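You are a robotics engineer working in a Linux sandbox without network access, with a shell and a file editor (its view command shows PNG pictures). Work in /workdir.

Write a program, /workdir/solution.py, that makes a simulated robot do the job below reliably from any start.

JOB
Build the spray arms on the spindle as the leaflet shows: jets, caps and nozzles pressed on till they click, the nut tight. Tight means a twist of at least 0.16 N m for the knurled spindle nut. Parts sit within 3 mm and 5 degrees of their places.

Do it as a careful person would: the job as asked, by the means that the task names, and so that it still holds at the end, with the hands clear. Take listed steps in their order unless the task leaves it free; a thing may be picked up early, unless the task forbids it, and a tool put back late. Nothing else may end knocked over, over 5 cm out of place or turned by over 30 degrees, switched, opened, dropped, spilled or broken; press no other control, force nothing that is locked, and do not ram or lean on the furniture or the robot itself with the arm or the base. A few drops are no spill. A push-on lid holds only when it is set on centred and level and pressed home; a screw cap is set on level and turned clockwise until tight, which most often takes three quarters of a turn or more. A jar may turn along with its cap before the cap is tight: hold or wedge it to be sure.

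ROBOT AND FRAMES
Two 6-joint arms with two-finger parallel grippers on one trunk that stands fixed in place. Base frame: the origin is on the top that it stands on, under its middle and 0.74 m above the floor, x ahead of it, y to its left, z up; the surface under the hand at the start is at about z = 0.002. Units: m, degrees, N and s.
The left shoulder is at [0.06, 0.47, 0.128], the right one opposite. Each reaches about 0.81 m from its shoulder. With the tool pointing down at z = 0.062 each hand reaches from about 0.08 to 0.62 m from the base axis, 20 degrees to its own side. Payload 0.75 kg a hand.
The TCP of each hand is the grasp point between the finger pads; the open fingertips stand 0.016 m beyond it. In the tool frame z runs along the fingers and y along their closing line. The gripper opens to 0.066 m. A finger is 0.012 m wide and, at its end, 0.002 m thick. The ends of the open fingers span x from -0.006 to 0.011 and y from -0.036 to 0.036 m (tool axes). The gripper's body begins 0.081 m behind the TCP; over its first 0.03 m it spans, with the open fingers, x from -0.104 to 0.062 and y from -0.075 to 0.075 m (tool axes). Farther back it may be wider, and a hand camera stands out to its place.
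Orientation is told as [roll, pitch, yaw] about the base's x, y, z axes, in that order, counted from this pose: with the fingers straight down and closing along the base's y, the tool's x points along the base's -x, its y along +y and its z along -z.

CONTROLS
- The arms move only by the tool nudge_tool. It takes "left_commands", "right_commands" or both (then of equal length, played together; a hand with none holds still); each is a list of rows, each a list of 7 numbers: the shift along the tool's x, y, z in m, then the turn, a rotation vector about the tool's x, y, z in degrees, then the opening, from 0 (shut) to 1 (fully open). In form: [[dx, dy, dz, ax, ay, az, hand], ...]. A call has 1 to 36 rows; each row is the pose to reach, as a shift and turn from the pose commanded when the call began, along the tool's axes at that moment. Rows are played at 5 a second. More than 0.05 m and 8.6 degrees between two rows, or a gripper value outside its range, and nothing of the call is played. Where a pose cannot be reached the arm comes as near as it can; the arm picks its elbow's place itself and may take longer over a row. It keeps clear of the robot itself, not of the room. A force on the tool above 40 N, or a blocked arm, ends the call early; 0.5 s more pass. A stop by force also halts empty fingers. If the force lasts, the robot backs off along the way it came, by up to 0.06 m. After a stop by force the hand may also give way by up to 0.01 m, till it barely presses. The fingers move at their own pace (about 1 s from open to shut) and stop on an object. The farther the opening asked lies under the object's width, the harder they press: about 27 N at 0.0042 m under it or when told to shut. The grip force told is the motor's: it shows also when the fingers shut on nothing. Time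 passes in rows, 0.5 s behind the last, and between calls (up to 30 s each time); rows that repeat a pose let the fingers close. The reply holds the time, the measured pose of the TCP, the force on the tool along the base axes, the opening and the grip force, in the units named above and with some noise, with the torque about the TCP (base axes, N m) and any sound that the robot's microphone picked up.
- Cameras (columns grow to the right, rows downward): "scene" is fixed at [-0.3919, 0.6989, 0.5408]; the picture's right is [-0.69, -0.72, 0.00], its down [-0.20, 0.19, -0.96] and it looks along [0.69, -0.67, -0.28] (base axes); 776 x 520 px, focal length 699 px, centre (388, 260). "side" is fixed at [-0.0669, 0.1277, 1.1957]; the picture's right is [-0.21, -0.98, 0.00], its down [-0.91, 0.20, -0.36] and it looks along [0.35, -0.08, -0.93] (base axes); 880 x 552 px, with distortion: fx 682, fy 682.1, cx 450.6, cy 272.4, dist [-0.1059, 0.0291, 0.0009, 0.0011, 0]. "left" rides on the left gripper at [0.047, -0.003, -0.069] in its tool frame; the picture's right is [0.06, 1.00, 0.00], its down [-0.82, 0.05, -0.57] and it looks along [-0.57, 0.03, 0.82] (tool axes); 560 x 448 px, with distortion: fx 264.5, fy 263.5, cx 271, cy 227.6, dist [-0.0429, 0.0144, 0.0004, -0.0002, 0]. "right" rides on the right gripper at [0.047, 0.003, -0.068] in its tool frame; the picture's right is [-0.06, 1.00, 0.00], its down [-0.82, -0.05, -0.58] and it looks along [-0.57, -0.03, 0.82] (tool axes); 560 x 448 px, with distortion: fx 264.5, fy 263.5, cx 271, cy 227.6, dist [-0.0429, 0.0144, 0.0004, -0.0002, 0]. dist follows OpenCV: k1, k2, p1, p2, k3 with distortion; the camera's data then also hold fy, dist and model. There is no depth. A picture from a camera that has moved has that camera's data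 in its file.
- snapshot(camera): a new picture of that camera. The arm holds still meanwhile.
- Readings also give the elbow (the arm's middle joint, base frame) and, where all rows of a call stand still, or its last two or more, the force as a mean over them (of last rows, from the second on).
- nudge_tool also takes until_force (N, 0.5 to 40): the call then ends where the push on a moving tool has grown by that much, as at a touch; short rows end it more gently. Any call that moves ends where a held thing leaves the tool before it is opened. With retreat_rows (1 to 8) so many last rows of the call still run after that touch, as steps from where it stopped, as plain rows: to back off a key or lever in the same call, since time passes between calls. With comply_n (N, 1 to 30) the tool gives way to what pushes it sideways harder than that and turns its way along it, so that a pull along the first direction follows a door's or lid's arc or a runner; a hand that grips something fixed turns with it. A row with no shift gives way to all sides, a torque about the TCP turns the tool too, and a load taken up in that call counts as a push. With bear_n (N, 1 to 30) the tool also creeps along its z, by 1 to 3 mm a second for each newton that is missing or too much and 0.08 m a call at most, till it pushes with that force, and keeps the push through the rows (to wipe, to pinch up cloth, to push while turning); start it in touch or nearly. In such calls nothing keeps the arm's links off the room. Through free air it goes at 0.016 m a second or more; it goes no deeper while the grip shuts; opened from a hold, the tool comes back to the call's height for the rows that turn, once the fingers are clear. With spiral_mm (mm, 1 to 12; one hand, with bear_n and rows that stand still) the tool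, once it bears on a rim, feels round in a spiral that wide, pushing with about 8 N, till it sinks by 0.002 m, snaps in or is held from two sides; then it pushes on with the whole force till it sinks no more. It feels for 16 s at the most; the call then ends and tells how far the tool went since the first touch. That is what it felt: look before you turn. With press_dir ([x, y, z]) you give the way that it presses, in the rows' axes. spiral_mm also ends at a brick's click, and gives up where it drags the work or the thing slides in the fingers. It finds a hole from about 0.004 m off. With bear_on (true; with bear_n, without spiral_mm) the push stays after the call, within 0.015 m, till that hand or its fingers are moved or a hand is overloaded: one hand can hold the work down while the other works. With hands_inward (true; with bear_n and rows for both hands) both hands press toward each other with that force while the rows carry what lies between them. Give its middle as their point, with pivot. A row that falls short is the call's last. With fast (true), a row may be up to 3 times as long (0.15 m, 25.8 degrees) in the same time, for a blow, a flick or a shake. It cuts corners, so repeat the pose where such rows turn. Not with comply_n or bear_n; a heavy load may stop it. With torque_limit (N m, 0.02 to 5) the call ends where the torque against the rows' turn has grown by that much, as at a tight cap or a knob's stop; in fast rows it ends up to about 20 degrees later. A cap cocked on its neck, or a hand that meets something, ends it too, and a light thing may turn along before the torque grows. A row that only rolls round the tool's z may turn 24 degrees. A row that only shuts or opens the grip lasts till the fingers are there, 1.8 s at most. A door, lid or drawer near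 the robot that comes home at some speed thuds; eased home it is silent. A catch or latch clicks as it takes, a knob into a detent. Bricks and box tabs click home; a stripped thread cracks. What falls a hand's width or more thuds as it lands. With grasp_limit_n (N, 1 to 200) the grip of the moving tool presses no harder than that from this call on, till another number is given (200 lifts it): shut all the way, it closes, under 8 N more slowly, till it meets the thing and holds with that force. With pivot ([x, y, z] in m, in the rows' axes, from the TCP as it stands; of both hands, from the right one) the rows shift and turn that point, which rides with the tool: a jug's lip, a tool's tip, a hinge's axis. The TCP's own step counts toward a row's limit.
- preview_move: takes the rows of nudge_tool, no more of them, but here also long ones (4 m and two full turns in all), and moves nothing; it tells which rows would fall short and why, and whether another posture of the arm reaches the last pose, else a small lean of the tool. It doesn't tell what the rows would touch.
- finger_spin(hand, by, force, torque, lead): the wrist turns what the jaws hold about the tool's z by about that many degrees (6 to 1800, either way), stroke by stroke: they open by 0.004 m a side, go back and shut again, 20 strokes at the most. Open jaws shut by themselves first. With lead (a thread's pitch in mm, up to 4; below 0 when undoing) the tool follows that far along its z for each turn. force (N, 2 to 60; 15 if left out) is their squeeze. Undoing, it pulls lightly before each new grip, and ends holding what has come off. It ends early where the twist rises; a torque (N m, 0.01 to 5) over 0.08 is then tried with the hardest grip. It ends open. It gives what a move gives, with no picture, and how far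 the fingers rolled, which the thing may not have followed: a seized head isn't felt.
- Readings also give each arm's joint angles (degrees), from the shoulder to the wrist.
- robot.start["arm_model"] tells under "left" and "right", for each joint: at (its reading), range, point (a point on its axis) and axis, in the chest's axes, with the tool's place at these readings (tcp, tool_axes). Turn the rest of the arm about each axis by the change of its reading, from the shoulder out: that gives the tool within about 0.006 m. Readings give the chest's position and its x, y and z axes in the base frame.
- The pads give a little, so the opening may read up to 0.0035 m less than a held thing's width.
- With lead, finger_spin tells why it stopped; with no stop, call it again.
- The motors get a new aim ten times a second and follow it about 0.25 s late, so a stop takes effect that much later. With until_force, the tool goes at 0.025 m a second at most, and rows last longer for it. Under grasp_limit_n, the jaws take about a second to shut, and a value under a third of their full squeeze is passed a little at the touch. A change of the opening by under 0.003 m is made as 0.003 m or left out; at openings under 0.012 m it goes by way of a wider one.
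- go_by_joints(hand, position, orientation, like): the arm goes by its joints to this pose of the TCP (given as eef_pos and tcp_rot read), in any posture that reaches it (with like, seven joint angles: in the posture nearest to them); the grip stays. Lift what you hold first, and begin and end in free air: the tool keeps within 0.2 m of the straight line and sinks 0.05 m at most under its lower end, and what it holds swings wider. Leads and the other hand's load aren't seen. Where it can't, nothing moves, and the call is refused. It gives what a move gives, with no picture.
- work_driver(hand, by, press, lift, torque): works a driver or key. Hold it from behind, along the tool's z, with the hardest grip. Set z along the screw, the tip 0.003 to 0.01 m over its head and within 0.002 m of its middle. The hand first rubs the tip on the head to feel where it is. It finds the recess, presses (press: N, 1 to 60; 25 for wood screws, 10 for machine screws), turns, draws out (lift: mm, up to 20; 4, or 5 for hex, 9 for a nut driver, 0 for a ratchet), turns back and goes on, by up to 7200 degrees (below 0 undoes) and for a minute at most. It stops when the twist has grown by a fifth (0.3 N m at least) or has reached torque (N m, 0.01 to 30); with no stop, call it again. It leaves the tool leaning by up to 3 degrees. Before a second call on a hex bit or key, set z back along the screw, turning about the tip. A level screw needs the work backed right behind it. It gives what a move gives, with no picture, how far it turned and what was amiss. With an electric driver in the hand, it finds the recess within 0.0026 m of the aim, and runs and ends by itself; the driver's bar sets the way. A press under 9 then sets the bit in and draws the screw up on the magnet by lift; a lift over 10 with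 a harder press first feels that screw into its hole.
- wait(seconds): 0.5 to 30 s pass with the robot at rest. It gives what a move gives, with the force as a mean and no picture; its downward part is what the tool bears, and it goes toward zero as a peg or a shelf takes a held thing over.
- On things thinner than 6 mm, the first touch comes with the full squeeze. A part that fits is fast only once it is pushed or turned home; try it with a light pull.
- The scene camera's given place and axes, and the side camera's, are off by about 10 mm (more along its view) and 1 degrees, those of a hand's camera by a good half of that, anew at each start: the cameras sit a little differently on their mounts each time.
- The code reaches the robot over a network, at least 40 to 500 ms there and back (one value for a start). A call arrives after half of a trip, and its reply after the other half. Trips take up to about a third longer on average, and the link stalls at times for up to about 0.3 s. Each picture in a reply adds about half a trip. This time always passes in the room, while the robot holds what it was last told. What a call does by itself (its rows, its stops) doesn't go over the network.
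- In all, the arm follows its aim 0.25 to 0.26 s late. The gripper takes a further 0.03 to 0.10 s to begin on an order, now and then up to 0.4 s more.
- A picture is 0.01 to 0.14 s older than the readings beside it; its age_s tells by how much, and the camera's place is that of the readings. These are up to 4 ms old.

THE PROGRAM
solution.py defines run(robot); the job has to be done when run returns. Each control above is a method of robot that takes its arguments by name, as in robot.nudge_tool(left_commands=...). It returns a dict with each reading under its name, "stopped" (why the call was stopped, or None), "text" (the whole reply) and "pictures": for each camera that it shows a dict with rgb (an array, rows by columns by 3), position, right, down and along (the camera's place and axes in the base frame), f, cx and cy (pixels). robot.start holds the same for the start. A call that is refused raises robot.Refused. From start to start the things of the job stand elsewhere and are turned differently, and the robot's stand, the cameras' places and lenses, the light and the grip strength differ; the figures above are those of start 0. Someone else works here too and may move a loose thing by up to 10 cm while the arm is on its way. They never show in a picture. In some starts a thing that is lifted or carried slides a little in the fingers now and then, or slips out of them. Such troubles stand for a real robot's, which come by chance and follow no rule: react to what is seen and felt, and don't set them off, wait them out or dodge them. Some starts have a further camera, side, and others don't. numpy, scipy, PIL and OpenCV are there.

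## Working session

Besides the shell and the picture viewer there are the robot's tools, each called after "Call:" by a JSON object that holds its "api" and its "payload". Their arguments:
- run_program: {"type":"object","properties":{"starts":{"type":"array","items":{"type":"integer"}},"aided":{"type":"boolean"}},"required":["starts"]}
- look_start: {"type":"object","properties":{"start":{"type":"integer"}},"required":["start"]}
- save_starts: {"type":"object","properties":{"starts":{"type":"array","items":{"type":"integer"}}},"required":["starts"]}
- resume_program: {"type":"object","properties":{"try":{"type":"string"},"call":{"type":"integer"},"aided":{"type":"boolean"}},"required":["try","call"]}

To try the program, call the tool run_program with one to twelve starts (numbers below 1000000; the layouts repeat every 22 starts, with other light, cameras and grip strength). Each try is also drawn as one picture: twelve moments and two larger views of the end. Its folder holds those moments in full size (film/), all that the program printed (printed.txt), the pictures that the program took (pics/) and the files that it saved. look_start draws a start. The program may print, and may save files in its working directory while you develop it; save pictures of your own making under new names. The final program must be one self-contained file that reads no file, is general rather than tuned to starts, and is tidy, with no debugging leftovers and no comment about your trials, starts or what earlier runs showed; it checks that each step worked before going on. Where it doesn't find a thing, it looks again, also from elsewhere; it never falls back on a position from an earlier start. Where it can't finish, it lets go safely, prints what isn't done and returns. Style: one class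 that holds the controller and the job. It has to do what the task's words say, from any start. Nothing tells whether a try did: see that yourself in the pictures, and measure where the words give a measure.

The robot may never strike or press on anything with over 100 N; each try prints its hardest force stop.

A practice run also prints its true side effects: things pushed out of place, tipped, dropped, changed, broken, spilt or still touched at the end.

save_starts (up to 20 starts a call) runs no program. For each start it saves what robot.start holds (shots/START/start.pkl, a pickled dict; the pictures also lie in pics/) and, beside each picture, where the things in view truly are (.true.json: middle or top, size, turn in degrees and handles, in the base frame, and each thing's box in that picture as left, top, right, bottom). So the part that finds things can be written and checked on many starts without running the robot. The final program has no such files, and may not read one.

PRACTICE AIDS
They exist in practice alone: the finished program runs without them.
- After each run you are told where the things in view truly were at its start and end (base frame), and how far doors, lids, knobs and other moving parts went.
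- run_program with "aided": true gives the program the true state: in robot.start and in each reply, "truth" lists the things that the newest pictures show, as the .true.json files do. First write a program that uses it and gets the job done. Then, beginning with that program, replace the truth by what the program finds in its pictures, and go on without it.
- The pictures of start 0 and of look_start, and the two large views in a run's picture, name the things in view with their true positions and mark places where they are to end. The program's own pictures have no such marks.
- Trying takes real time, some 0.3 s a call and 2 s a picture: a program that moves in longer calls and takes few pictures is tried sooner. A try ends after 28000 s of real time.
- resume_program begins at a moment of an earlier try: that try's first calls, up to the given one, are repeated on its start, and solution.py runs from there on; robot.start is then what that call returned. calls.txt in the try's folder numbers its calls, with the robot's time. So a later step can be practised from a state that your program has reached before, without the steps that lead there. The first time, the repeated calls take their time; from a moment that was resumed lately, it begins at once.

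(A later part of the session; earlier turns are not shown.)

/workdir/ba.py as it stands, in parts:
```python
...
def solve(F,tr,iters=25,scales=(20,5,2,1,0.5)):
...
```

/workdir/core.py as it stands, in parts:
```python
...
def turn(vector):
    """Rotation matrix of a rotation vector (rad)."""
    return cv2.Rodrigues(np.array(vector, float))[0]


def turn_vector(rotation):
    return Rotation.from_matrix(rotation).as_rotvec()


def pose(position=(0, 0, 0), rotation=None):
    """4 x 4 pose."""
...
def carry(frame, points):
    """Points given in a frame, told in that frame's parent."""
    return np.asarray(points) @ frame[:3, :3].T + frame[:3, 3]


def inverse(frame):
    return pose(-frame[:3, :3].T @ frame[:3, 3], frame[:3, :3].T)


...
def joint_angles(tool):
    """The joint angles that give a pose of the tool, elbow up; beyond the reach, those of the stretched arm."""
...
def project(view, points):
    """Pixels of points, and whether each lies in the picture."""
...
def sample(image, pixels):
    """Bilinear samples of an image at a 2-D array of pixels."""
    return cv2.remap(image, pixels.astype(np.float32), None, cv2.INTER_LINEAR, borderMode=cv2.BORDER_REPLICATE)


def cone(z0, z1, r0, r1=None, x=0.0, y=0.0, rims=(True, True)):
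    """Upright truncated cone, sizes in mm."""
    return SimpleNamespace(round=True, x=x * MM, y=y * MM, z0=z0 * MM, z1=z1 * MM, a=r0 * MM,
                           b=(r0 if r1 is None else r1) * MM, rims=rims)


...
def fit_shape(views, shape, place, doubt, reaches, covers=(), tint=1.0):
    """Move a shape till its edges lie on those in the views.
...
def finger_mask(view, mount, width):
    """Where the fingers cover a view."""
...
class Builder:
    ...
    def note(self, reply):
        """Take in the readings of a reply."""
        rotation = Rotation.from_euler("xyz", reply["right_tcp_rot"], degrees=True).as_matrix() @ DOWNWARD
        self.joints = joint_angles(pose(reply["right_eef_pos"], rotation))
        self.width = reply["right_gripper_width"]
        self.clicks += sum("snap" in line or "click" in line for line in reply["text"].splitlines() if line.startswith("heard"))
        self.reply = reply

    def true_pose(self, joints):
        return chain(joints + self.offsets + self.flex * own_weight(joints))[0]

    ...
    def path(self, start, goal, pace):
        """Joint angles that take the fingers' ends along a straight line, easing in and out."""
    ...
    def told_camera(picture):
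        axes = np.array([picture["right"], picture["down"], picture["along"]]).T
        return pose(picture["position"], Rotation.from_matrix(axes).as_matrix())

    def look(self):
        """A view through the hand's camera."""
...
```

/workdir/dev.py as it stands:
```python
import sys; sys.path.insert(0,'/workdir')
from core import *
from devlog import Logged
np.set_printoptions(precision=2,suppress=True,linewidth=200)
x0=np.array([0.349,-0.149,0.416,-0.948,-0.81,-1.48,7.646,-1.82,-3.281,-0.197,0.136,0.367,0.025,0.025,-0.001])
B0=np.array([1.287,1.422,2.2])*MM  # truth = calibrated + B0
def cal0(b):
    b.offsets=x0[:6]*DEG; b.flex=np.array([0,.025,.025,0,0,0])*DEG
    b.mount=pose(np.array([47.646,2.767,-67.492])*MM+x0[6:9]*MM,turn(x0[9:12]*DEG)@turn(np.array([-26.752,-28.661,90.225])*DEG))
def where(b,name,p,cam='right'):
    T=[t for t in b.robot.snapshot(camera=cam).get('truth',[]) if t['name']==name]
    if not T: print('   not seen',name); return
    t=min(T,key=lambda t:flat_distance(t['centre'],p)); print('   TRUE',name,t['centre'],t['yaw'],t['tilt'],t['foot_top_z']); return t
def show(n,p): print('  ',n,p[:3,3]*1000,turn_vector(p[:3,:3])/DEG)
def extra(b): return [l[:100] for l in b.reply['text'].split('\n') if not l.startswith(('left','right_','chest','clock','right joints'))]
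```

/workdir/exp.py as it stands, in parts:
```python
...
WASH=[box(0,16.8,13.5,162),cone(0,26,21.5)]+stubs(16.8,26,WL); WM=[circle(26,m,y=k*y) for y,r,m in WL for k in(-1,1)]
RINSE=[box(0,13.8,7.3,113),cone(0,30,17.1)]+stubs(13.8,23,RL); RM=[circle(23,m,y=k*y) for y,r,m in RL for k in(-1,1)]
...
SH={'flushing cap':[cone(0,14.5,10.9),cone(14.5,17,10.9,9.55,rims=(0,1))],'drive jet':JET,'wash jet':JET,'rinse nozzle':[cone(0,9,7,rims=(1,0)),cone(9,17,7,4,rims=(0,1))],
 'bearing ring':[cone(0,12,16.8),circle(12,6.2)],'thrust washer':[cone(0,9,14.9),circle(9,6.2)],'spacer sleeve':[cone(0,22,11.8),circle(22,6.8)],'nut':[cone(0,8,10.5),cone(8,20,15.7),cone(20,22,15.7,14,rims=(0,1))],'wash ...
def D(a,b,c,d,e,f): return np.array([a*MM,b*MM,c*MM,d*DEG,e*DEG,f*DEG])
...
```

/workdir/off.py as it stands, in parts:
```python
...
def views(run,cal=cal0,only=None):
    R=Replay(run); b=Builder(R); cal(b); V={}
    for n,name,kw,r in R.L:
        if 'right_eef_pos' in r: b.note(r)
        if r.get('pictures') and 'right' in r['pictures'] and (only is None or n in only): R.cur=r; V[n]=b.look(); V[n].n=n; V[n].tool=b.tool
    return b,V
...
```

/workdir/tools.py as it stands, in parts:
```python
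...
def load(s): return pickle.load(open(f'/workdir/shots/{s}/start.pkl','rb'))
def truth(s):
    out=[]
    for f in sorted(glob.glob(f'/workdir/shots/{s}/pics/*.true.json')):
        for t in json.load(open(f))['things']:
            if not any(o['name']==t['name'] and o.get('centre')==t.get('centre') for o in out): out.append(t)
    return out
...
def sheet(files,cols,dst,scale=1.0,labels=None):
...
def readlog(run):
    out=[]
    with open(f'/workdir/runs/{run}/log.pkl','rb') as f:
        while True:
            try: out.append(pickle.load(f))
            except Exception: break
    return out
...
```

View /workdir/tmp/a.png

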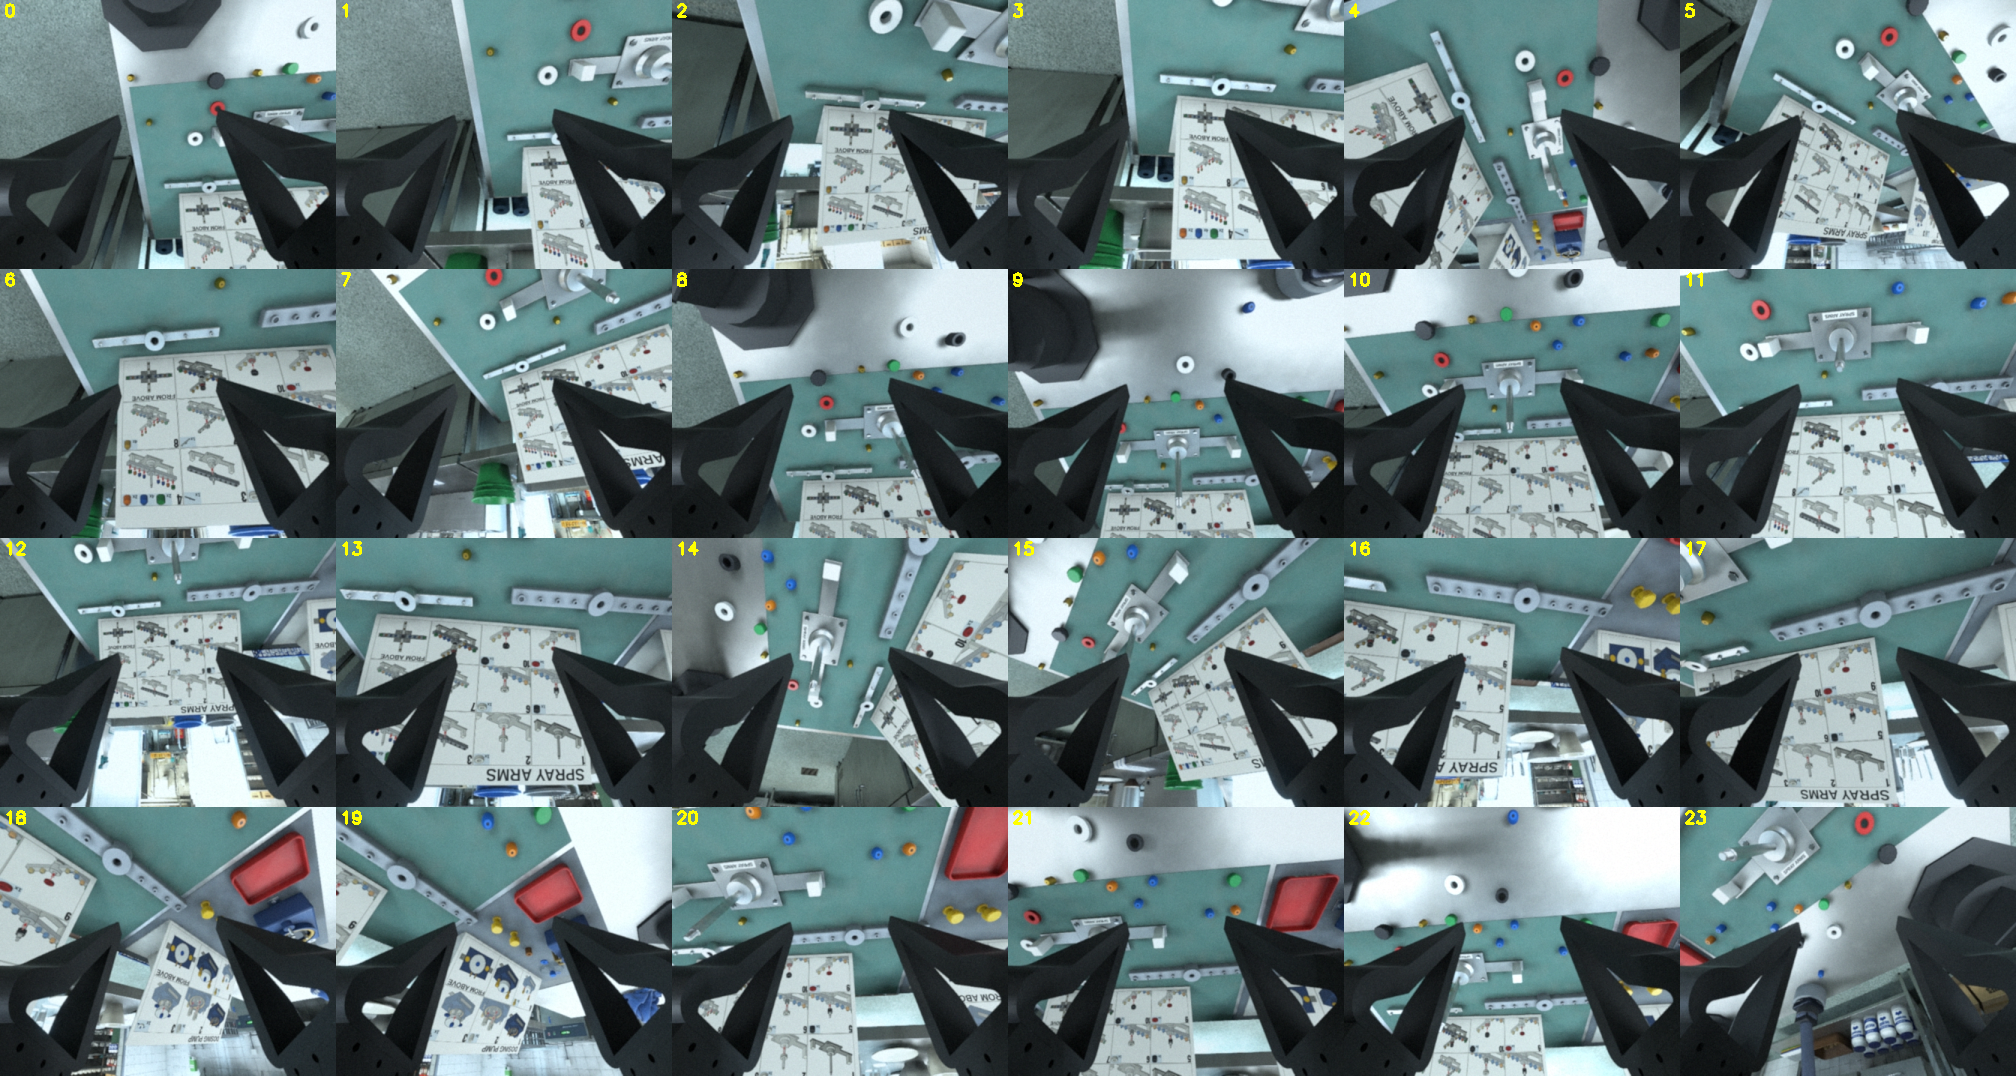

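```bash
cd /workdir; cat > src/3b_calib.py <<'E'


# ---------------------------------------------------------------- calibrating arm and camera

def rays_through(view, pixels):
    """Directions of pixels in the camera's frame, with z = 1."""
    flat = cv2.undistortPoints(np.reshape(pixels, (-1, 1, 2)).astype(float), view.lens, view.dist)[:, 0]
    return np.c_[flat, np.ones(len(flat))]


def matched_rays(views):
    """Spots that two views both show: the views' numbers and the rays in each."""
    sift, found = cv2.SIFT_create(1500, contrastThreshold=0.02, enable_precise_upscale=True), []
    for view in views:
        spots, looks = sift.detectAndCompute(cv2.cvtColor(view.rgb, cv2.COLOR_RGB2GRAY), 255 - view.fingers)
        small = np.array([spot.size < 9 for spot in spots], bool)
        if small.sum() > 10:
            looks = np.sqrt(looks[small] / looks[small].sum(1, keepdims=True))
            found.append((rays_through(view, [spot.pt for spot in spots])[small], looks))
        else:
            found.append(None)
    result = []
    for i, j in combinations([k for k in range(len(views)) if found[k]], 2):
        likeness = found[i][1] @ found[j][1].T
        best, (second, first) = likeness.argmax(1), np.partition(likeness, -2, axis=1)[:, -2:].T
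        a, b = found[i][0], found[j][0][best]
        keep = (1 - first < 0.55 * (1 - second)) & (likeness.argmax(0)[best] == np.arange(len(best)))
        keep &= np.linalg.norm(a - b, axis=1) > 0.01
        if keep.sum() >= 10:
            chosen = np.flatnonzero(keep)[::keep.sum() // 150 + 1]
            result.append((np.full(len(chosen), i), np.full(len(chosen), j), a[chosen], b[chosen]))
    return [np.concatenate(column) for column in zip(*result)]


def ray_gaps(cameras, first, second, a, b):
    """By what angle each pair of rays fails to meet."""
    a, b = np.einsum("nij,nj->ni", cameras[first, :3, :3], a), np.einsum("nij,nj->ni", cameras[second, :3, :3], b)
    base = cameras[second, :3, 3] - cameras[first, :3, 3]
    across_a, across_b = np.cross(base, a), np.cross(base, b)
    size = (np.cross(across_a, cameras[second, :3, 2]) ** 2 + np.cross(across_b, cameras[first, :3, 2]) ** 2).sum(1)
    return (across_a * b).sum(1) / np.sqrt(size + 1e-12)
E
cat > tmp/cal.py <<'E'
import sys,time; sys.path.insert(0,'/workdir')
from off import *
from itertools import combinations
exec(open('src/3b_calib.py').read())
def setp(b,x):
    b.offsets=x[:6]; b.flex=x[6:12]; b.mount=pose(b.told_mount[:3,3]+x[12:15],turn(x[15:18])@b.told_mount[:3,:3])
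doubt=np.r_[np.array([.01,2,2,3,3,3])*DEG,np.array([1e-3,.1,.1,1e-3,1e-3,1e-3])*DEG,[6*MM]*3,[.7*DEG]*3]
def calib(b,V,M,doubt=doubt):
    def res(x):
        setp(b,x*doubt); return ray_gaps(np.array([b.true_pose(v.joints)@b.mount for v in V]),*M)*264
    x=np.zeros(len(doubt))
    for sc in np.geomspace(30,.4,14):
        r=res(x); J=np.array([res(x+1e-4*u)-r for u in np.eye(len(x))]).T/1e-4
        d=np.zeros(len(x))
        for k in range(3):
            w=1/(1+((r+J@d)/sc)**2)**2/max(sc,1)**2
            H=J.T@(J*w[:,None])+np.eye(len(x)); d=-np.linalg.solve(H,J.T@(w*r)+x)
        x+=d
    r=res(x); 
    for v in V: v.camera=b.true_pose(v.joints)@b.mount
    return x*doubt,r,np.sqrt(np.diag(np.linalg.inv(H)))*doubt
if __name__=='__main__':
  for s in (2,5,7,8,10,12,13,15,16,21):
    b,V=views(f'022_start{s}',lambda b:None); V=list(V.values())[1:]
    t=time.time(); M=matched_rays(V); t1=time.time(); x,r,sd=calib(b,V,M)
    print(s,len(r),'inl %.2f med %.2f'%((abs(r)<1).mean(),np.median(abs(r[abs(r)<2]))),'t %.1f %.1f'%(t1-t,time.time()-t1),x[:6]/DEG,x[7:9]/DEG,b.mount[:3,3]/MM,turn_vector(b.mount[:3,:3])/DEG,x[12:15]/MM)
  print(sd[:6]/DEG,sd[7:9]/DEG,sd[12:15]/MM,sd[15:]/DEG)
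E
python3 tmp/cal.py
```

```text
2 18370 inl 0.73 med 0.18 t 3.3 2.4 [0.   0.14 0.21 0.19 0.24 1.37] [ 0.01 -0.05] [ 54.97   0.98 -78.7 ] [-26.79 -28.81  90.21] [  8.9   -2.25 -11.8 ]
5 11911 inl 0.69 med 0.18 t 1.6 2.0 [-0.   -0.61  0.41  2.65  1.79  0.54] [0.   0.09] [ 41.73  10.49 -68.  ] [-27.27 -28.35  90.22] [-5.28  6.83 -0.58]
7 18444 inl 0.74 med 0.16 t 3.2 2.4 [-0.    0.44 -0.1  -0.3  -0.2  -1.5 ] [0.01 0.03] [ 52.99   1.16 -66.28] [-26.79 -28.42  90.23] [ 6.39 -2.3   0.75]
8 17213 inl 0.69 med 0.18 t 2.5 2.3 [-0.    0.1   0.16  4.27 -0.17 -0.38] [0.01 0.02] [ 49.44   8.08 -65.08] [-27.68 -28.35  90.21] [3.19 4.92 2.19]
10 19023 inl 0.73 med 0.18 t 2.7 2.4 [-0.    0.49  0.59  0.04 -0.58  1.45] [-0.02  0.02] [ 47.08   7.1  -61.94] [-27.07 -27.95  90.46] [-0.42  3.79  5.59]
12 12738 inl 0.69 med 0.29 t 1.6 2.0 [ 0.    0.42 -0.35 -1.07 -0.35  1.08] [0.   0.09] [ 44.42   2.31 -66.61] [-26.83 -29.18  90.15] [-2.06  0.01  0.61]
13 16929 inl 0.74 med 0.18 t 2.8 2.3 [ 0.    0.33 -0.3  -3.62 -1.99  3.41] [0.02 0.07] [ 48.32   1.14 -67.13] [-26.84 -28.02  90.58] [ 0.61 -2.17  0.12]
15 13972 inl 0.71 med 0.15 t 1.8 2.1 [ 0.   -0.24 -0.21 -2.47  0.83  1.08] [-0.01  0.  ] [ 35.15  11.67 -55.32] [-27.19 -28.29  90.37] [-11.29   8.12  12.16]
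16 15672 inl 0.69 med 0.14 t 2.2 2.2 [ 0.   -0.32 -0.36 -3.35 -0.21 -1.62] [0.01 0.07] [ 59.59   9.48 -74.67] [-26.62 -28.19  90.13] [14.61  6.32 -9.74]
21 18752 inl 0.74 med 0.15 t 3.1 2.4 [ 0.   -0.27  0.41 -1.32 -0.54 -3.3 ] [-0.   -0.04] [ 37.44   1.61 -65.67] [-27.03 -29.07  89.84] [-9.05 -1.46  1.74]
[0.01 0.05 0.11 0.01 0.03 0.68] [0.   0.03] [0.14 0.46 0.23] [0.01 0.02 0.68]
```

```bash
cd /workdir; cat > tmp/mos.py <<'E'
import sys,pickle; sys.path.insert(0,'/workdir'); sys.path.insert(0,'/workdir/tmp')
from cal import *
import warnings; warnings.simplefilter('ignore')
def get(s):
    b,V=views(f'022_start{s}',lambda b:None); V=list(V.values())[1:]
    import os
    f=f'tmp/cal{s}.npy'
    if not os.path.exists(f): np.save(f,calib(b,V,matched_rays(V))[0])
    setp(b,np.load(f))
    for v in V: v.camera=b.true_pose(v.joints)@b.mount; v.fingers=finger_mask(v,b.mount,FULL_OPENING)
    return b,V
def mosaic(V,z,step=1*MM):
    X,Y=np.meshgrid(np.arange(.64,0,-step),np.arange(.2,-.6,-step),indexing='ij'); P=np.stack([X,Y,0*X+z],-1); S=[]
    for v in V:
        uv,ok=project(v,P); ok&=sample(v.fingers,uv)==0
        d=P-v.camera[:3,3]; ok&=(-d[...,2]/np.linalg.norm(d,axis=2)>.6)
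        c=sample(v.rgb,uv).astype(np.float32); c[~ok]=np.nan; S.append(c)
    S=np.array(S); return np.nan_to_num(np.nanmedian(S,0)).astype(np.uint8),(~np.isnan(S[...,0])).sum(0)
if __name__=='__main__':
    I=[]
    for s in (2,5,7,8,10,12,13,15,16,21):
        b,V=get(s); m,n=mosaic(V,.012); I.append(m[:,:,::-1].copy()); cv2.imwrite(f'tmp/m{s}.png',I[-1])
    I.append(cv2.applyColorMap((n*20).clip(0,255).astype(np.uint8),cv2.COLORMAP_JET))
    sheet(I,4,'tmp/a.png',0.62)
E
python3 tmp/mos.py
```

```text
(no output)
```

View /workdir/tmp/a.png

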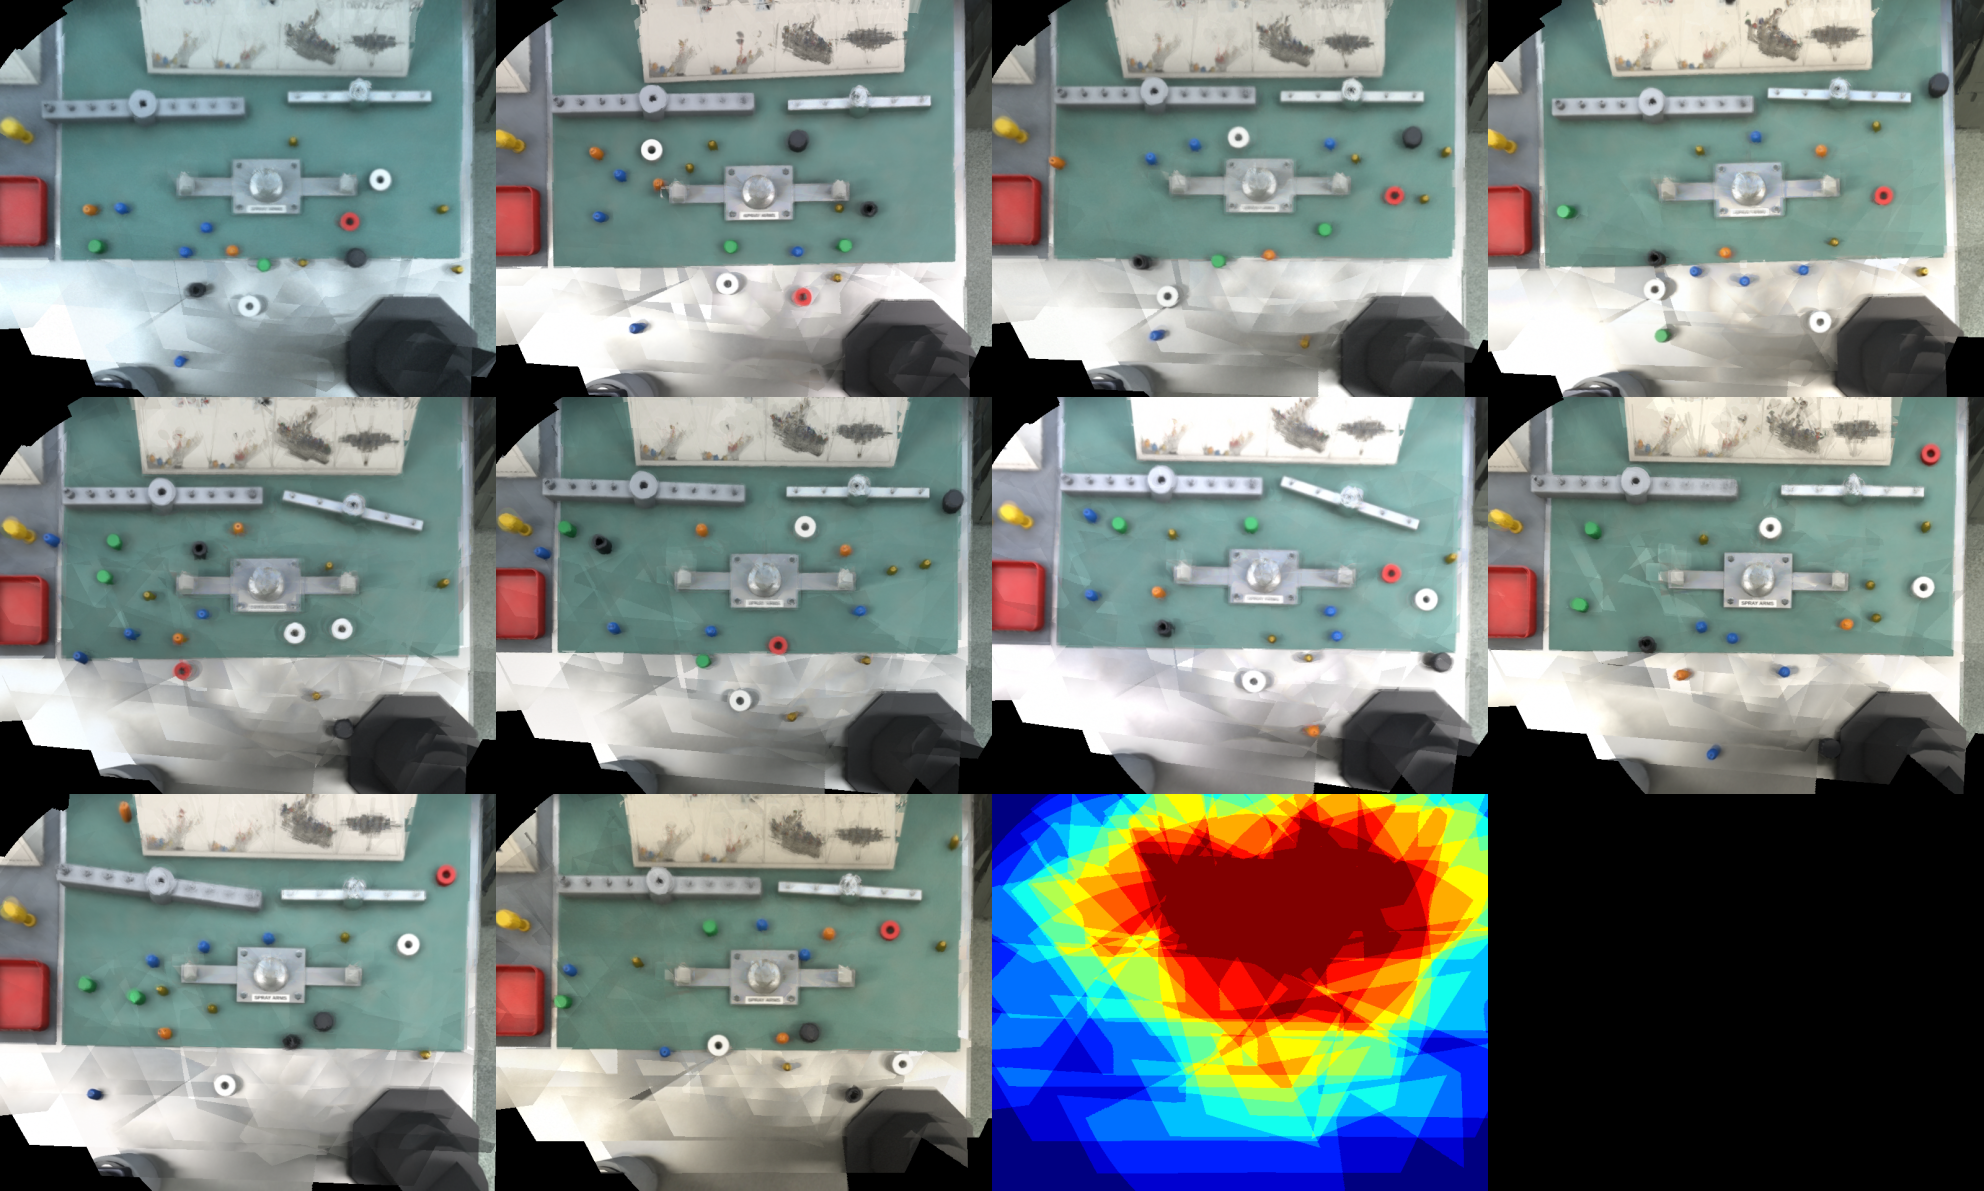

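```bash
cd /workdir; cat > tmp/acc.py <<'E'
from mos import *
from exp import SH,D,WASH,RINSE
STAND=[box(0,7,44,54.5),box(0,5,14.4,144.5),box(5,51.5,11.7,9.5,y=130),box(5,51.5,11.7,9.5,y=-130),cone(12,40,21),cone(40,153,6),cone(153,166,4)]
for s in (2,5,7,8,10,12,13,15,16,21):
    b,V=get(s); T=[t for t in truth(s) if t['name'] in SH and 'arm' not in t['name'] and t.get('tilt',0)<1]
    if s==2: print(T[0])
    A=[];B=[]
    for it in range(3):
        A=[];B=[];N=[]
        for t in T:
            p=np.r_[t['centre'][:2],t['foot_top_z'][0]]
            q=p if it==0 else carry(G,p)
            W=[v for v in V if np.linalg.norm(v.camera[:3,3]-q)<.45]
            P,sh=fit_shape(W,SH[t['name']],pose(q),D(5,5,1,.01,.01,.01),(8,5,3,1.5) if it==0 else (3,2,1.5))
            if sh>.35: A.append(p);B.append(P[:3,3]);N.append(t['name'])
        A=np.array(A);B=np.array(B); k=np.ones(len(A),bool)
        for _ in range(4):
            R=Rotation.align_vectors(B[k]-B[k].mean(0),A[k]-A[k].mean(0))[0].as_matrix(); G=pose(B[k].mean(0)-R@A[k].mean(0),R); e=(B-carry(G,A))*1000; k=np.linalg.norm(e,axis=1)<max(2.5*np.median(np.linalg.norm(e,axis=1)),1)
    sc=np.linalg.norm(B[k]-B[k].mean(0))/np.linalg.norm(A[k]-A[k].mean(0))
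    print(s,len(T),len(A),k.sum(),'rot',turn_vector(R)/DEG,'at stand',(carry(G,[.34,-.23,0])-[.34,-.23,0])*1000,'rms',np.sqrt((e[k]**2).mean(0)),'scale %.4f'%sc)
    for n,d in zip(N,e): E.setdefault(n,[]).append(d) if 'E' in dir() else (E:={n:[d]})
for n in E: print(n,np.median(E[n],0),np.std(E[n],0))
E
cd tmp; cd ..; python3 tmp/acc.py
```

```text
{'name': 'bearing ring', 'centre': [0.352, -0.414, 0.008], 'size': [0.034, 0.032, 0.012], 'yaw': -130.0, 'tilt': 0, 'foot_top_z': [0.002, 0.014]}
2 14 14 14 rot [0.03 0.24 0.01] at stand [-0.81  0.67 -1.77] rms [0.23 0.29 0.46] scale 0.9997
5 14 8 8 rot [1.13 0.35 0.79] at stand [-11.48   6.6   -0.09] rms [0.36 0.66 2.56] scale 0.9956
7 12 12 12 rot [-0.03  0.41 -0.1 ] at stand [ 0.77 -0.33 -3.58] rms [0.3  0.35 0.41] scale 1.0001
8 14 14 14 rot [-0.17  0.08  1.44] at stand [-6.17  9.93 -2.9 ] rms [0.35 0.33 0.46] scale 1.0007
10 14 14 14 rot [0.08 0.57 0.05] at stand [-3.34  0.78 -6.07] rms [0.15 0.41 0.47] scale 1.0016
12 14 14 14 rot [ 0.27  0.37 -0.33] at stand [ 2.79 -2.87 -2.06] rms [0.32 0.43 0.47] scale 0.9989
13 14 14 14 rot [-0.02  0.28 -1.22] at stand [10.45 -8.19 -2.76] rms [0.33 0.33 0.38] scale 1.0006
15 14 14 14 rot [ 0.13 -0.14 -0.81] at stand [ 2.59 -4.67  1.79] rms [0.21 0.32 0.33] scale 1.0003
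16 14 14 14 rot [ 0.31 -0.28 -1.04] at stand [ 6.66 -6.72  1.5 ] rms [0.37 0.23 0.33] scale 1.0007
21 13 13 13 rot [ 0.15 -0.22 -0.36] at stand [ 3.29 -2.18 -0.47] rms [0.33 0.27 0.37] scale 0.9997
bearing ring [-0.13  0.03 -0.37] [0.29 0.27 0.85]
spacer sleeve [-0.01 -0.28 -0.17] [0.3  0.29 0.95]
thrust washer [ 0.08  0.01 -0.41] [0.26 0.34 0.53]
drive jet [0.08 0.05 0.52] [0.22 0.27 0.35]
wash jet [-0.03  0.11  0.35] [0.3  0.45 0.69]
flushing cap [-0.05  0.22 -0.21] [0.33 0.38 0.64]
rinse nozzle [ 0.06 -0.18 -0.09] [0.31 0.28 0.19]
```

```bash
cd /workdir; cat > tmp/cal2.py <<'E'
from mos import *
import os
def matches(s,V):
    f=f'tmp/M{s}.pkl'
    if not os.path.exists(f): pickle.dump(matched_rays(V),open(f,'wb'))
    return pickle.load(open(f,'rb'))
def fit(fn,x0,doubt,M):
    def res(x): return ray_gaps(fn(x0+x*doubt),*M)*264
    x=np.zeros(len(doubt))
    for sc in (1,.7,.5,.5,.5):
        r=res(x); J=np.array([res(x+1e-4*u)-r for u in np.eye(len(x))]).T/1e-4; d=np.zeros(len(x))
        for k in range(4):
            w=1/(1+((r+J@d)/sc)**2)**2*10
            H=J.T@(J*w[:,None])+np.eye(len(x)); d=-np.linalg.solve(H,J.T@(w*r)+x)
        x+=d
    r=res(x); return x0+x*doubt,np.median(abs(r[abs(r)<1.5])),np.sqrt(np.diag(np.linalg.inv(H)))*doubt
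if __name__=='__main__':
  for s in (2,7,10,12,16,21):
    b,V=get(s); M=matches(s,V); x0=np.load(f'tmp/cal{s}.npy'); Q=np.array([v.joints for v in V]); sg=np.sign(np.diff(Q,axis=0,prepend=Q[:1]))
    r=ray_gaps(np.array([v.camera for v in V]),*M)*264; k=abs(r)<3; M=[m[k] for m in M]
    def base(x,dq=0): setp(b,x[:18]); return np.array([b.true_pose(q)@b.mount for q in Q+dq])
    print('start',s)
    x,c,sd=fit(base,x0,doubt,M); print(' base %.4f'%c,x[:6]/DEG,x[6:12]/DEG)
    d=doubt.copy(); d[6:12]=np.array([1e-3,.2,.3,1,1,1e-3])*DEG; x,c,sd=fit(base,x0,d,M); print(' flex %.4f'%c,x[:6]/DEG,x[6:12]/DEG)
    x,c,sd=fit(lambda x:base(x,sg*x[18:]),np.r_[x0,np.zeros(6)],np.r_[doubt,[.3*DEG]*6],M); print(' lash %.4f'%c,x[:6]/DEG,x[18:]/DEG)
    x,c,sd=fit(lambda x:base(x,(Q-Q.mean(0))*x[18:]),np.r_[x0,np.zeros(6)],np.r_[doubt,[.01]*6],M); print(' gain %.4f'%c,x[:6]/DEG,x[18:]*1000)
    x,c,sd=fit(lambda x:base(x,x[18:].reshape(-1,6)),np.r_[x0,np.zeros(6*len(Q))],np.r_[doubt,[.1*DEG]*6*len(Q)],M); print(' free %.4f'%c,x[:6]/DEG,x[18:].reshape(-1,6).std(0)/DEG)
    def lens(x): return base(x)
E
python3 tmp/cal2.py
```

```text
start 2
 base 0.1790 [0.   0.15 0.25 0.19 0.23 1.37] [ 0.    0.01 -0.06 -0.    0.    0.  ]
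 flex 0.1791 [-0.    0.16  0.4   0.19  0.21  1.37] [ 0.    0.01 -0.1  -0.05  0.08  0.  ]
 lash 0.1753 [0.   0.19 0.26 0.19 0.25 1.35] [-0.01 -0.01 -0.01 -0.   -0.    0.01]
 gain 0.1754 [0.   0.35 0.53 0.19 0.25 1.36] [ 0.99  3.3   1.16  1.69 -0.54  0.76]
 free 0.1486 [0.   0.26 0.24 0.2  0.1  1.36] [0.03 0.02 0.03 0.03 0.04 0.04]
start 7
 base 0.1560 [ 0.    0.45 -0.11 -0.3  -0.19 -1.49] [ 0.    0.01  0.03 -0.   -0.    0.  ]
 flex 0.1535 [-0.    0.39 -0.3  -0.3  -0.12 -1.5 ] [ 0.    0.01  0.08 -0.18 -0.32  0.  ]
 lash 0.1547 [ 0.    0.42 -0.04 -0.3  -0.19 -1.49] [ 0.  0.  0.  0. -0. -0.]
 gain 0.1520 [-0.    0.37 -0.18 -0.29 -0.17 -1.49] [ 0.8   0.39  2.19  0.66  1.35 -0.45]
 free 0.1336 [ 0.    0.42 -0.19 -0.27 -0.07 -1.49] [0.02 0.03 0.04 0.02 0.04 0.03]
start 10
 base 0.1757 [-0.    0.52  0.52  0.04 -0.57  1.45] [ 0.   -0.02  0.04 -0.    0.    0.  ]
 flex 0.1750 [-0.    0.55  0.64  0.04 -0.61  1.46] [ 0.   -0.02  0.01  0.06  0.16  0.  ]
 lash 0.1571 [ 0.    0.49  0.71  0.05 -0.52  1.45] [-0.   -0.   -0.01 -0.   -0.01 -0.01]
 gain 0.1597 [-0.    0.53  0.33  0.04 -0.6   1.48] [ 0.55  5.77 -3.35 -1.85 -1.61 -0.29]
 free 0.1206 [-0.    0.42  0.73  0.08 -0.67  1.46] [0.03 0.03 0.03 0.03 0.03 0.04]
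start 12
 base 0.2872 [ 0.    0.47 -0.54 -1.06 -0.33  1.09] [ 0.    0.    0.15  0.   -0.    0.  ]
 flex 0.2923 [-0.    0.52 -0.6  -1.05 -0.34  1.08] [ 0.   -0.    0.16  0.26  0.14  0.  ]
 lash 0.2155 [ 0.    0.39 -0.04 -1.06 -0.14  1.06] [-0.02 -0.01 -0.04 -0.04 -0.01 -0.04]
 gain 0.2642 [ 0.   -1.68  0.97 -1.01 -0.21  1.11] [  4.15 -36.15  -2.77  -8.02  -5.09   0.42]
 free 0.1152 [ 0.    0.49 -0.59 -1.08 -0.11  1.11] [0.03 0.04 0.03 0.06 0.04 0.06]
start 16
 base 0.1395 [-0.   -0.28 -0.43 -3.35 -0.2  -1.62] [ 0.    0.    0.09 -0.   -0.    0.  ]
 flex 0.1398 [-0.   -0.3  -0.41 -3.36 -0.18 -1.62] [ 0.    0.    0.07 -0.14 -0.12  0.  ]
 lash 0.1369 [ 0.   -0.29 -0.37 -3.35 -0.17 -1.62] [ 0.01  0.   -0.    0.01  0.    0.01]
 gain 0.1374 [-0.   -0.52 -0.22 -3.36 -0.21 -1.61] [-0.3  -4.96  0.03  0.29 -0.03 -0.48]
 free 0.1151 [-0.   -0.34 -0.33 -3.31 -0.17 -1.58] [0.03 0.03 0.03 0.03 0.03 0.04]
start 21
 base 0.1473 [ 0.   -0.28  0.44 -1.32 -0.54 -3.3 ] [ 0.   -0.   -0.05 -0.   -0.    0.  ]
 flex 0.1451 [ 0.   -0.32  0.4  -1.33 -0.49 -3.3 ] [ 0.   -0.   -0.05 -0.2  -0.21  0.  ]
 lash 0.1449 [ 0.   -0.31  0.54 -1.33 -0.52 -3.3 ] [ 0.    0.01 -0.    0.01  0.   -0.  ]
 gain 0.1448 [ 0.   -0.32  0.44 -1.33 -0.55 -3.3 ] [0.8  1.83 0.16 1.43 1.08 0.52]
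 free 0.1275 [-0.   -0.28  0.4  -1.3  -0.52 -3.31] [0.03 0.02 0.03 0.03 0.04 0.04]
```

```bash
cd /workdir; cat > tmp/cal3.py <<'E'
from cal2 import *
from exp import SH,D
def align(s,V):
    T=[t for t in truth(s) if t['name'] in SH and 'arm' not in t['name'] and t.get('tilt',0)<1]
    G=np.eye(4) if s!=5 else pose([-.0114,.0066,0])
    bias={'bearing ring':-.37,'spacer sleeve':-.17,'thrust washer':-.41,'drive jet':.45,'wash jet':.45,'flushing cap':-.2,'rinse nozzle':-.1}
    for it in range(3):
        A=[];B=[]
        for t in T:
            p=np.r_[t['centre'][:2],t['foot_top_z'][0]]; q=carry(G,p)
            P,sh=fit_shape([v for v in V if np.linalg.norm(v.camera[:3,3]-q)<.45],SH[t['name']],pose(q),D(5,5,2,.01,.01,.01),(8,5,3,1.5) if it==0 else (3,2,1.5))
            if sh>.35: A.append(p);B.append(P[:3,3]-bias[t['name']]*MM*UP)
        A=np.array(A);B=np.array(B); k=np.ones(len(A),bool)
        for _ in range(4):
            R=Rotation.align_vectors(B[k]-B[k].mean(0),A[k]-A[k].mean(0))[0].as_matrix(); G=pose(B[k].mean(0)-R@A[k].mean(0),R); e=(B-carry(G,A))*1000; k=np.linalg.norm(e,axis=1)<max(2.5*np.median(np.linalg.norm(e,axis=1)),1)
    return G,'rot %s shoulder %s rms %s'%(turn_vector(R)/DEG,(carry(G,SHOULDER)-SHOULDER)*1000,np.sqrt((e[k]**2).mean(0)))
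if __name__=='__main__':
  for s in (2,5,7,8,10,12,13,15,16,21):
    b,V=get(s); M=matches(s,V); x0=np.load(f'tmp/cal{s}.npy'); Q=np.array([v.joints for v in V])
    r=ray_gaps(np.array([v.camera for v in V]),*M)*264; k=abs(r)<3; M=[m[k] for m in M]
    def base(x,dq=0): setp(b,x[:18]); return np.array([b.true_pose(q)@b.mount for q in Q+dq])
    L=readlog(f'022_start{s}'); dq=[]
    for (n,na,kw,r),(n2,nb,kw2,r2) in zip(L[3::2],L[4::2]):
        p=r2['pictures']['right']; b.note(r); dq.append(joint_angles(b.told_camera(p)@inverse(b.told_mount))-b.joints)
    print('start',s,'creep',np.abs(dq).mean(0)/DEG,'age',np.mean([r['pictures']['right']['age_s'] for n,na,kw,r in L[4::2]]))
    for fix in (0,1):
        d=doubt.copy(); y=x0.copy()
        if fix: d[1]=1e-6; y[1]=0
        x,c,sd=fit(base,y,d,M)
        for v,C in zip(V,base(x)): v.camera=C
        print('  %.4f'%c,x[1:3]/DEG,align(s,V)[1])
E
python3 tmp/cal3.py
```

```text
start 2 creep [0.07 0.1  0.15 0.08 0.09 0.1 ] age 0.08729166666666666
  0.1790 [0.15 0.25] rot [-0.09  0.41  0.01] shoulder [0.17 0.89 0.33] rms [0.23 0.34 0.42]
  0.1801 [0.   0.43] rot [-0.08  0.38  0.  ] shoulder [-0.09  0.74  0.65] rms [0.25 0.39 0.42]
start 5 creep [0.07 0.09 0.11 0.06 0.07 0.08] age 0.036000000000000004
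  0.1716 [-0.59  0.29] rot [-0.26 -0.57  0.69] shoulder [-9.78  3.95 -2.53] rms [0.25 0.34 0.27]
  0.1826 [-0.   -0.56] rot [-0.32 -0.42  0.69] shoulder [-8.85  4.69 -3.33] rms [0.27 0.39 0.24]
start 7 creep [0.06 0.1  0.17 0.08 0.09 0.08] age 0.029458333333333333
  0.1560 [ 0.45 -0.11] rot [-0.11  0.42 -0.1 ] shoulder [ 1.33  0.49 -1.19] rms [0.31 0.39 0.33]
  0.1717 [0.  0.4] rot [-0.08  0.34 -0.11] shoulder [ 0.44  0.14 -0.26] rms [0.35 0.47 0.37]
start 8 creep [0.07 0.08 0.12 0.05 0.07 0.1 ] age 0.031375
  0.1724 [0.1  0.11] rot [-0.2   0.13  1.44] shoulder [ 0.25  3.45 -1.52] rms [0.35 0.33 0.24]
  0.1714 [0.   0.21] rot [-0.2   0.12  1.44] shoulder [ 0.07  3.34 -1.28] rms [0.33 0.31 0.24]
start 10 creep [0.06 0.06 0.08 0.03 0.07 0.06] age 0.03791666666666667
  0.1757 [0.52 0.52] rot [-0.04  0.55  0.04] shoulder [-1.91  0.74 -3.25] rms [0.16 0.44 0.23]
  0.1908 [0.   1.16] rot [0.02 0.49 0.04] shoulder [-2.74 -0.12 -2.22] rms [0.19 0.34 0.27]
start 12 creep [0.07 0.08 0.13 0.07 0.08 0.11] age 0.08570833333333333
  0.2872 [ 0.47 -0.54] rot [ 0.24  0.44 -0.33] shoulder [ 2.44 -1.76 -1.17] rms [0.31 0.44 0.31]
  0.2983 [0.   0.11] rot [ 0.28  0.32 -0.34] shoulder [ 1.5  -2.32 -0.42] rms [0.34 0.55 0.3 ]
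start 13 creep [0.08 0.07 0.12 0.06 0.09 0.08] age 0.03945833333333333
  0.1793 [ 0.38 -0.42] rot [-0.09  0.26 -1.22] shoulder [ 6.05 -1.89 -1.38] rms [0.33 0.36 0.23]
  0.1866 [ 0.   -0.01] rot [-0.04  0.19 -1.23] shoulder [ 5.35 -2.29 -0.8 ] rms [0.33 0.29 0.26]
start 15 creep [0.06 0.09 0.13 0.07 0.07 0.08] age 0.03166666666666667
  0.1524 [-0.26 -0.19] rot [ 0.15 -0.34 -0.81] shoulder [-1.62 -1.06 -0.46] rms [0.21 0.32 0.36]
  0.1577 [-0.   -0.55] rot [ 0.12 -0.27 -0.81] shoulder [-1.14 -0.77 -0.72] rms [0.23 0.36 0.37]
start 16 creep [0.06 0.09 0.11 0.06 0.08 0.07] age 0.03220833333333333
  0.1395 [-0.28 -0.43] rot [ 0.24 -0.22 -1.04] shoulder [ 2.03 -2.1  -0.55] rms [0.39 0.27 0.25]
  0.1477 [-0.  -0.8] rot [ 0.22 -0.18 -1.04] shoulder [ 2.6  -1.66 -1.26] rms [0.47 0.43 0.27]
start 21 creep [0.07 0.08 0.11 0.07 0.08 0.08] age 0.0385
  0.1473 [-0.28  0.44] rot [ 0.14 -0.15 -0.36] shoulder [ 1.47 -0.76 -1.74] rms [0.35 0.27 0.27]
  0.1542 [-0.    0.11] rot [ 0.12 -0.08 -0.35] shoulder [ 2.06 -0.52 -2.15] rms [0.39 0.24 0.3 ]
```

```bash
cd /workdir; cat > tmp/t.py <<'E'
from cal2 import *
for s in (12,16):
    b,V=get(s); L=readlog(f'022_start{s}'); Q=np.array([v.joints for v in V]); sg=np.sign(np.diff(Q,axis=0,prepend=Q[:1])); dq=[];dp=[]
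    for (n,na,kw,r),(n2,nb,kw2,r2) in zip(L[3::2],L[4::2]):
        p=r2['pictures']['right']; b.note(r); T=b.told_camera(p)@inverse(b.told_mount); dq.append(joint_angles(T)-b.joints); dp.append((T[:3,3]-r['right_eef_pos'])*1000)
    print(s,(np.array(dq)*sg).mean(0)/DEG,np.mean(dq,0)/DEG,np.std(dq,0)/DEG,np.std(dp,0),np.mean(dp,0))
    print(r['right_eef_pos'],r['right_tcp_rot'],r['right_joint angles'],{k:v for k,v in p.items() if k!='png'},list(r2.keys()),r2['text'][:300])
    print([r['clock'] for n,na,kw,r in L[3::2]][:6],[len(kw['right_commands']) for n,na,kw,r in L[3::2]][:6])
E
python3 tmp/t.py
```

```text
Traceback (most recent call last):
  File "/workdir/tmp/t.py", line 6, in <module>
    print(s,(np.array(dq)*sg).mean(0)/DEG,np.mean(dq,0)/DEG,np.std(dq,0)/DEG,np.std(dp,0),np.mean(dp,0))
             ~~~~~~~~~~~~^~~
ValueError: operands could not be broadcast together with shapes (24,6) (25,6) 
```

```bash
cd /workdir; sed -i 's/sg=np.sign(np.diff(Q,axis=0,prepend=Q\[:1\]))/sg=np.sign(np.diff(Q,axis=0))/' tmp/t.py; python3 tmp/t.py
```

```text
12 [0.03 0.06 0.04 0.04 0.03 0.07] [-0.04 -0.01  0.02 -0.02 -0.01 -0.05] [0.11 0.12 0.19 0.09 0.11 0.13] [0.39 0.46 0.26] [ 0.1  -0.25 -0.01]
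[0.2471, -0.2977, 0.2476] [0.2, 0.3, 150.0] [42.9, -19.7, 0.0, 106.5, -0.4, 93.3, -107.1] {'position': array([ 0.29, -0.32,  0.32]), 'right': array([-0.55, -0.83,  0.  ]), 'down': array([-0.68,  0.45,  0.57]), 'along': array([-0.48,  0.31, -0.82]), 'f': 264.5, 'cx': 271.0, 'cy': 227.6, 'fy': 263.5, 'dist': array([-0.04,  0.01,  0.  , -0.  ,  0.  ]), 'model': 'radial', 'age_s': 0.079} ['stopped', 'text', 'taken', 'pictures'] taken
[3.2, 5.0, 7.5, 9.8, 13.1, 15.2] [8, 5, 9, 8, 13, 7]
16 [0.01 0.01 0.06 0.03 0.06 0.03] [ 0.    0.07 -0.04 -0.01 -0.01 -0.03] [0.08 0.1  0.14 0.07 0.11 0.08] [0.39 0.28 0.38] [ 0.28  0.14 -0.18]
[0.2466, -0.2981, 0.2468] [0.3, 0.1, 150.2] [42.8, -19.7, 0.0, 106.6, -0.2, 93.3, -107.4] {'position': array([ 0.29, -0.32,  0.31]), 'right': array([-0.55, -0.84,  0.01]), 'down': array([-0.68,  0.45,  0.57]), 'along': array([-0.48,  0.31, -0.82]), 'f': 264.5, 'cx': 271.0, 'cy': 227.6, 'fy': 263.5, 'dist': array([-0.04,  0.01,  0.  , -0.  ,  0.  ]), 'model': 'radial', 'age_s': 0.038} ['stopped', 'text', 'taken', 'pictures'] taken
[3.7, 6.0, 9.1, 12.1, 15.9, 18.5] [7, 5, 9, 8, 13, 7]
```

```bash
cd /workdir
cat > tmp/col.py <<'E'
from cal3 import *
import matplotlib
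E
cat > tmp/col.py <<'E'
from cal3 import *
R={}
for s in (2,5,7,8,10,12,13,15,16,21):
    b,V=get(s); G,_=align(s,V); np.save(f'tmp/G{s}.npy',G)
    def col(p,rs,z):
        a=np.linspace(0,6.28,12); P=carry(G,np.array([[p[0]+r*np.cos(t),p[1]+r*np.sin(t),p[2]+z] for r in rs for t in a])); C=[]
        for v in V:
            uv,ok=project(v,P); ok&=sample(v.fingers,uv[None])[0]==0
            if ok.all() and np.linalg.norm(v.camera[:3,3]-P[0])<.45: C.append(sample(v.rgb,uv[None])[0])
        return np.median(np.vstack(C),0) if C else np.full(3,np.nan)
    R.setdefault('mat',[]).append(col([.42,-.3,.002],(.003,.012),0))
    for t in truth(s):
        if t['name'] in SH and 'arm' not in t['name']:
            r=SH[t['name']][0].a; h=t['size'][2]
            R.setdefault(t['name'],[]).append(col(np.r_[t['centre'][:2],t['foot_top_z'][0]],(.6*r,.75*r),h if r>.01 else .012))
for n,c in R.items():
    c=np.array(c); c=c[~np.isnan(c[:,0])]; lab=cv2.cvtColor(np.float32(c)[None]/255,cv2.COLOR_RGB2Lab)[0]; h=np.degrees(np.arctan2(lab[:,2],lab[:,1])); C=np.hypot(lab[:,1],lab[:,2])
    print(n,len(c),'rgb',np.median(c,0),'L',np.percentile(lab[:,0],[0,50,100]),'C',np.percentile(C,[0,50,100]),'h',np.percentile(h,[0,50,100]))
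print(np.array(R['mat']))
E
python3 tmp/col.py; python3 - <<'E'
import sys; sys.path.insert(0,'/workdir')
from tools import *
import glob
for s in (2,10): print([(t['name'],t['centre'],t['size']) for t in truth(s) if t['centre'][1]>.1])
E
```

```text
mat 10 rgb [120.5 148.  142.5] L [29.57 58.9  69.22] C [ 2.66 14.75 16.68] h [-176.89   36.42  179.94]
bearing ring 20 rgb [248.5 249.5 252. ] L [ 91.69  97.44 100.  ] C [0.   1.11 6.73] h [-161.57   56.64  143.13]
spacer sleeve 10 rgb [64.25 66.   69.  ] L [25.58 27.57 31.35] C [0.51 3.05 4.58] h [-121.26  -94.88  104.26]
thrust washer 10 rgb [231.5   80.75  81.25] L [43.6  55.47 61.3 ] C [54.17 67.23 71.39] h [26.86 28.74 30.94]
drive jet 20 rgb [188.   110.75  45.5 ] L [47.85 54.59 64.73] C [47.43 54.44 64.65] h [58.86 62.46 67.51]
wash jet 40 rgb [ 45.75  95.   167.5 ] L [27.01 40.23 50.62] C [33.24 44.44 55.17] h [-84.58 -77.37 -71.96]
flushing cap 20 rgb [ 84. 179. 117.] L [54.68 66.15 77.36] C [43.16 48.09 60.08] h [145.74 150.22 153.96]
rinse nozzle 20 rgb [115.5  103.75  46.5 ] L [37.13 43.89 52.14] C [26.51 33.45 37.75] h [ 84.71  95.66 105.89]
[[ 95.  142.  142. ]
 [ 68.   70.   74. ]
 [114.  151.  143. ]
 [128.  166.  155. ]
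 [110.  145.  140. ]
 [134.  142.  137.5]
 [136.5 177.  173. ]
 [131.5 168.5 157.5]
 [127.  167.  160. ]
 [111.  142.  127. ]]
[]
[('wash jet', [0.417, 0.123, 0.011], [0.017, 0.017, 0.018])]
```

```bash
cd /workdir; ls runs; cat > tmp/t.py <<'E'
from mos import *
I=[]
for s,ks in ((2,(19,18,22)),(10,(0,8,9)),(15,(9,22,23)),(16,(17,18,19))):
    b,V=get(s); I+=[V[k+1].rgb[:,:,::-1] for k in ks]
sheet(I,3,'tmp/a.png',1.0)
E
python3 tmp/t.py
```

```text
003_start0
004_start0
005_start0
006_start0
006_start5
007_start0
008_start0
009_start0
010_start0
011_start0
012_start0
013_start0
014_start0
015_start0
016_start0
017_start0
018_start0
019_start0
020_start0
021_start0
022_start10
022_start12
022_start13
022_start15
022_start16
022_start2
022_start21
022_start5
022_start7
022_start8
```

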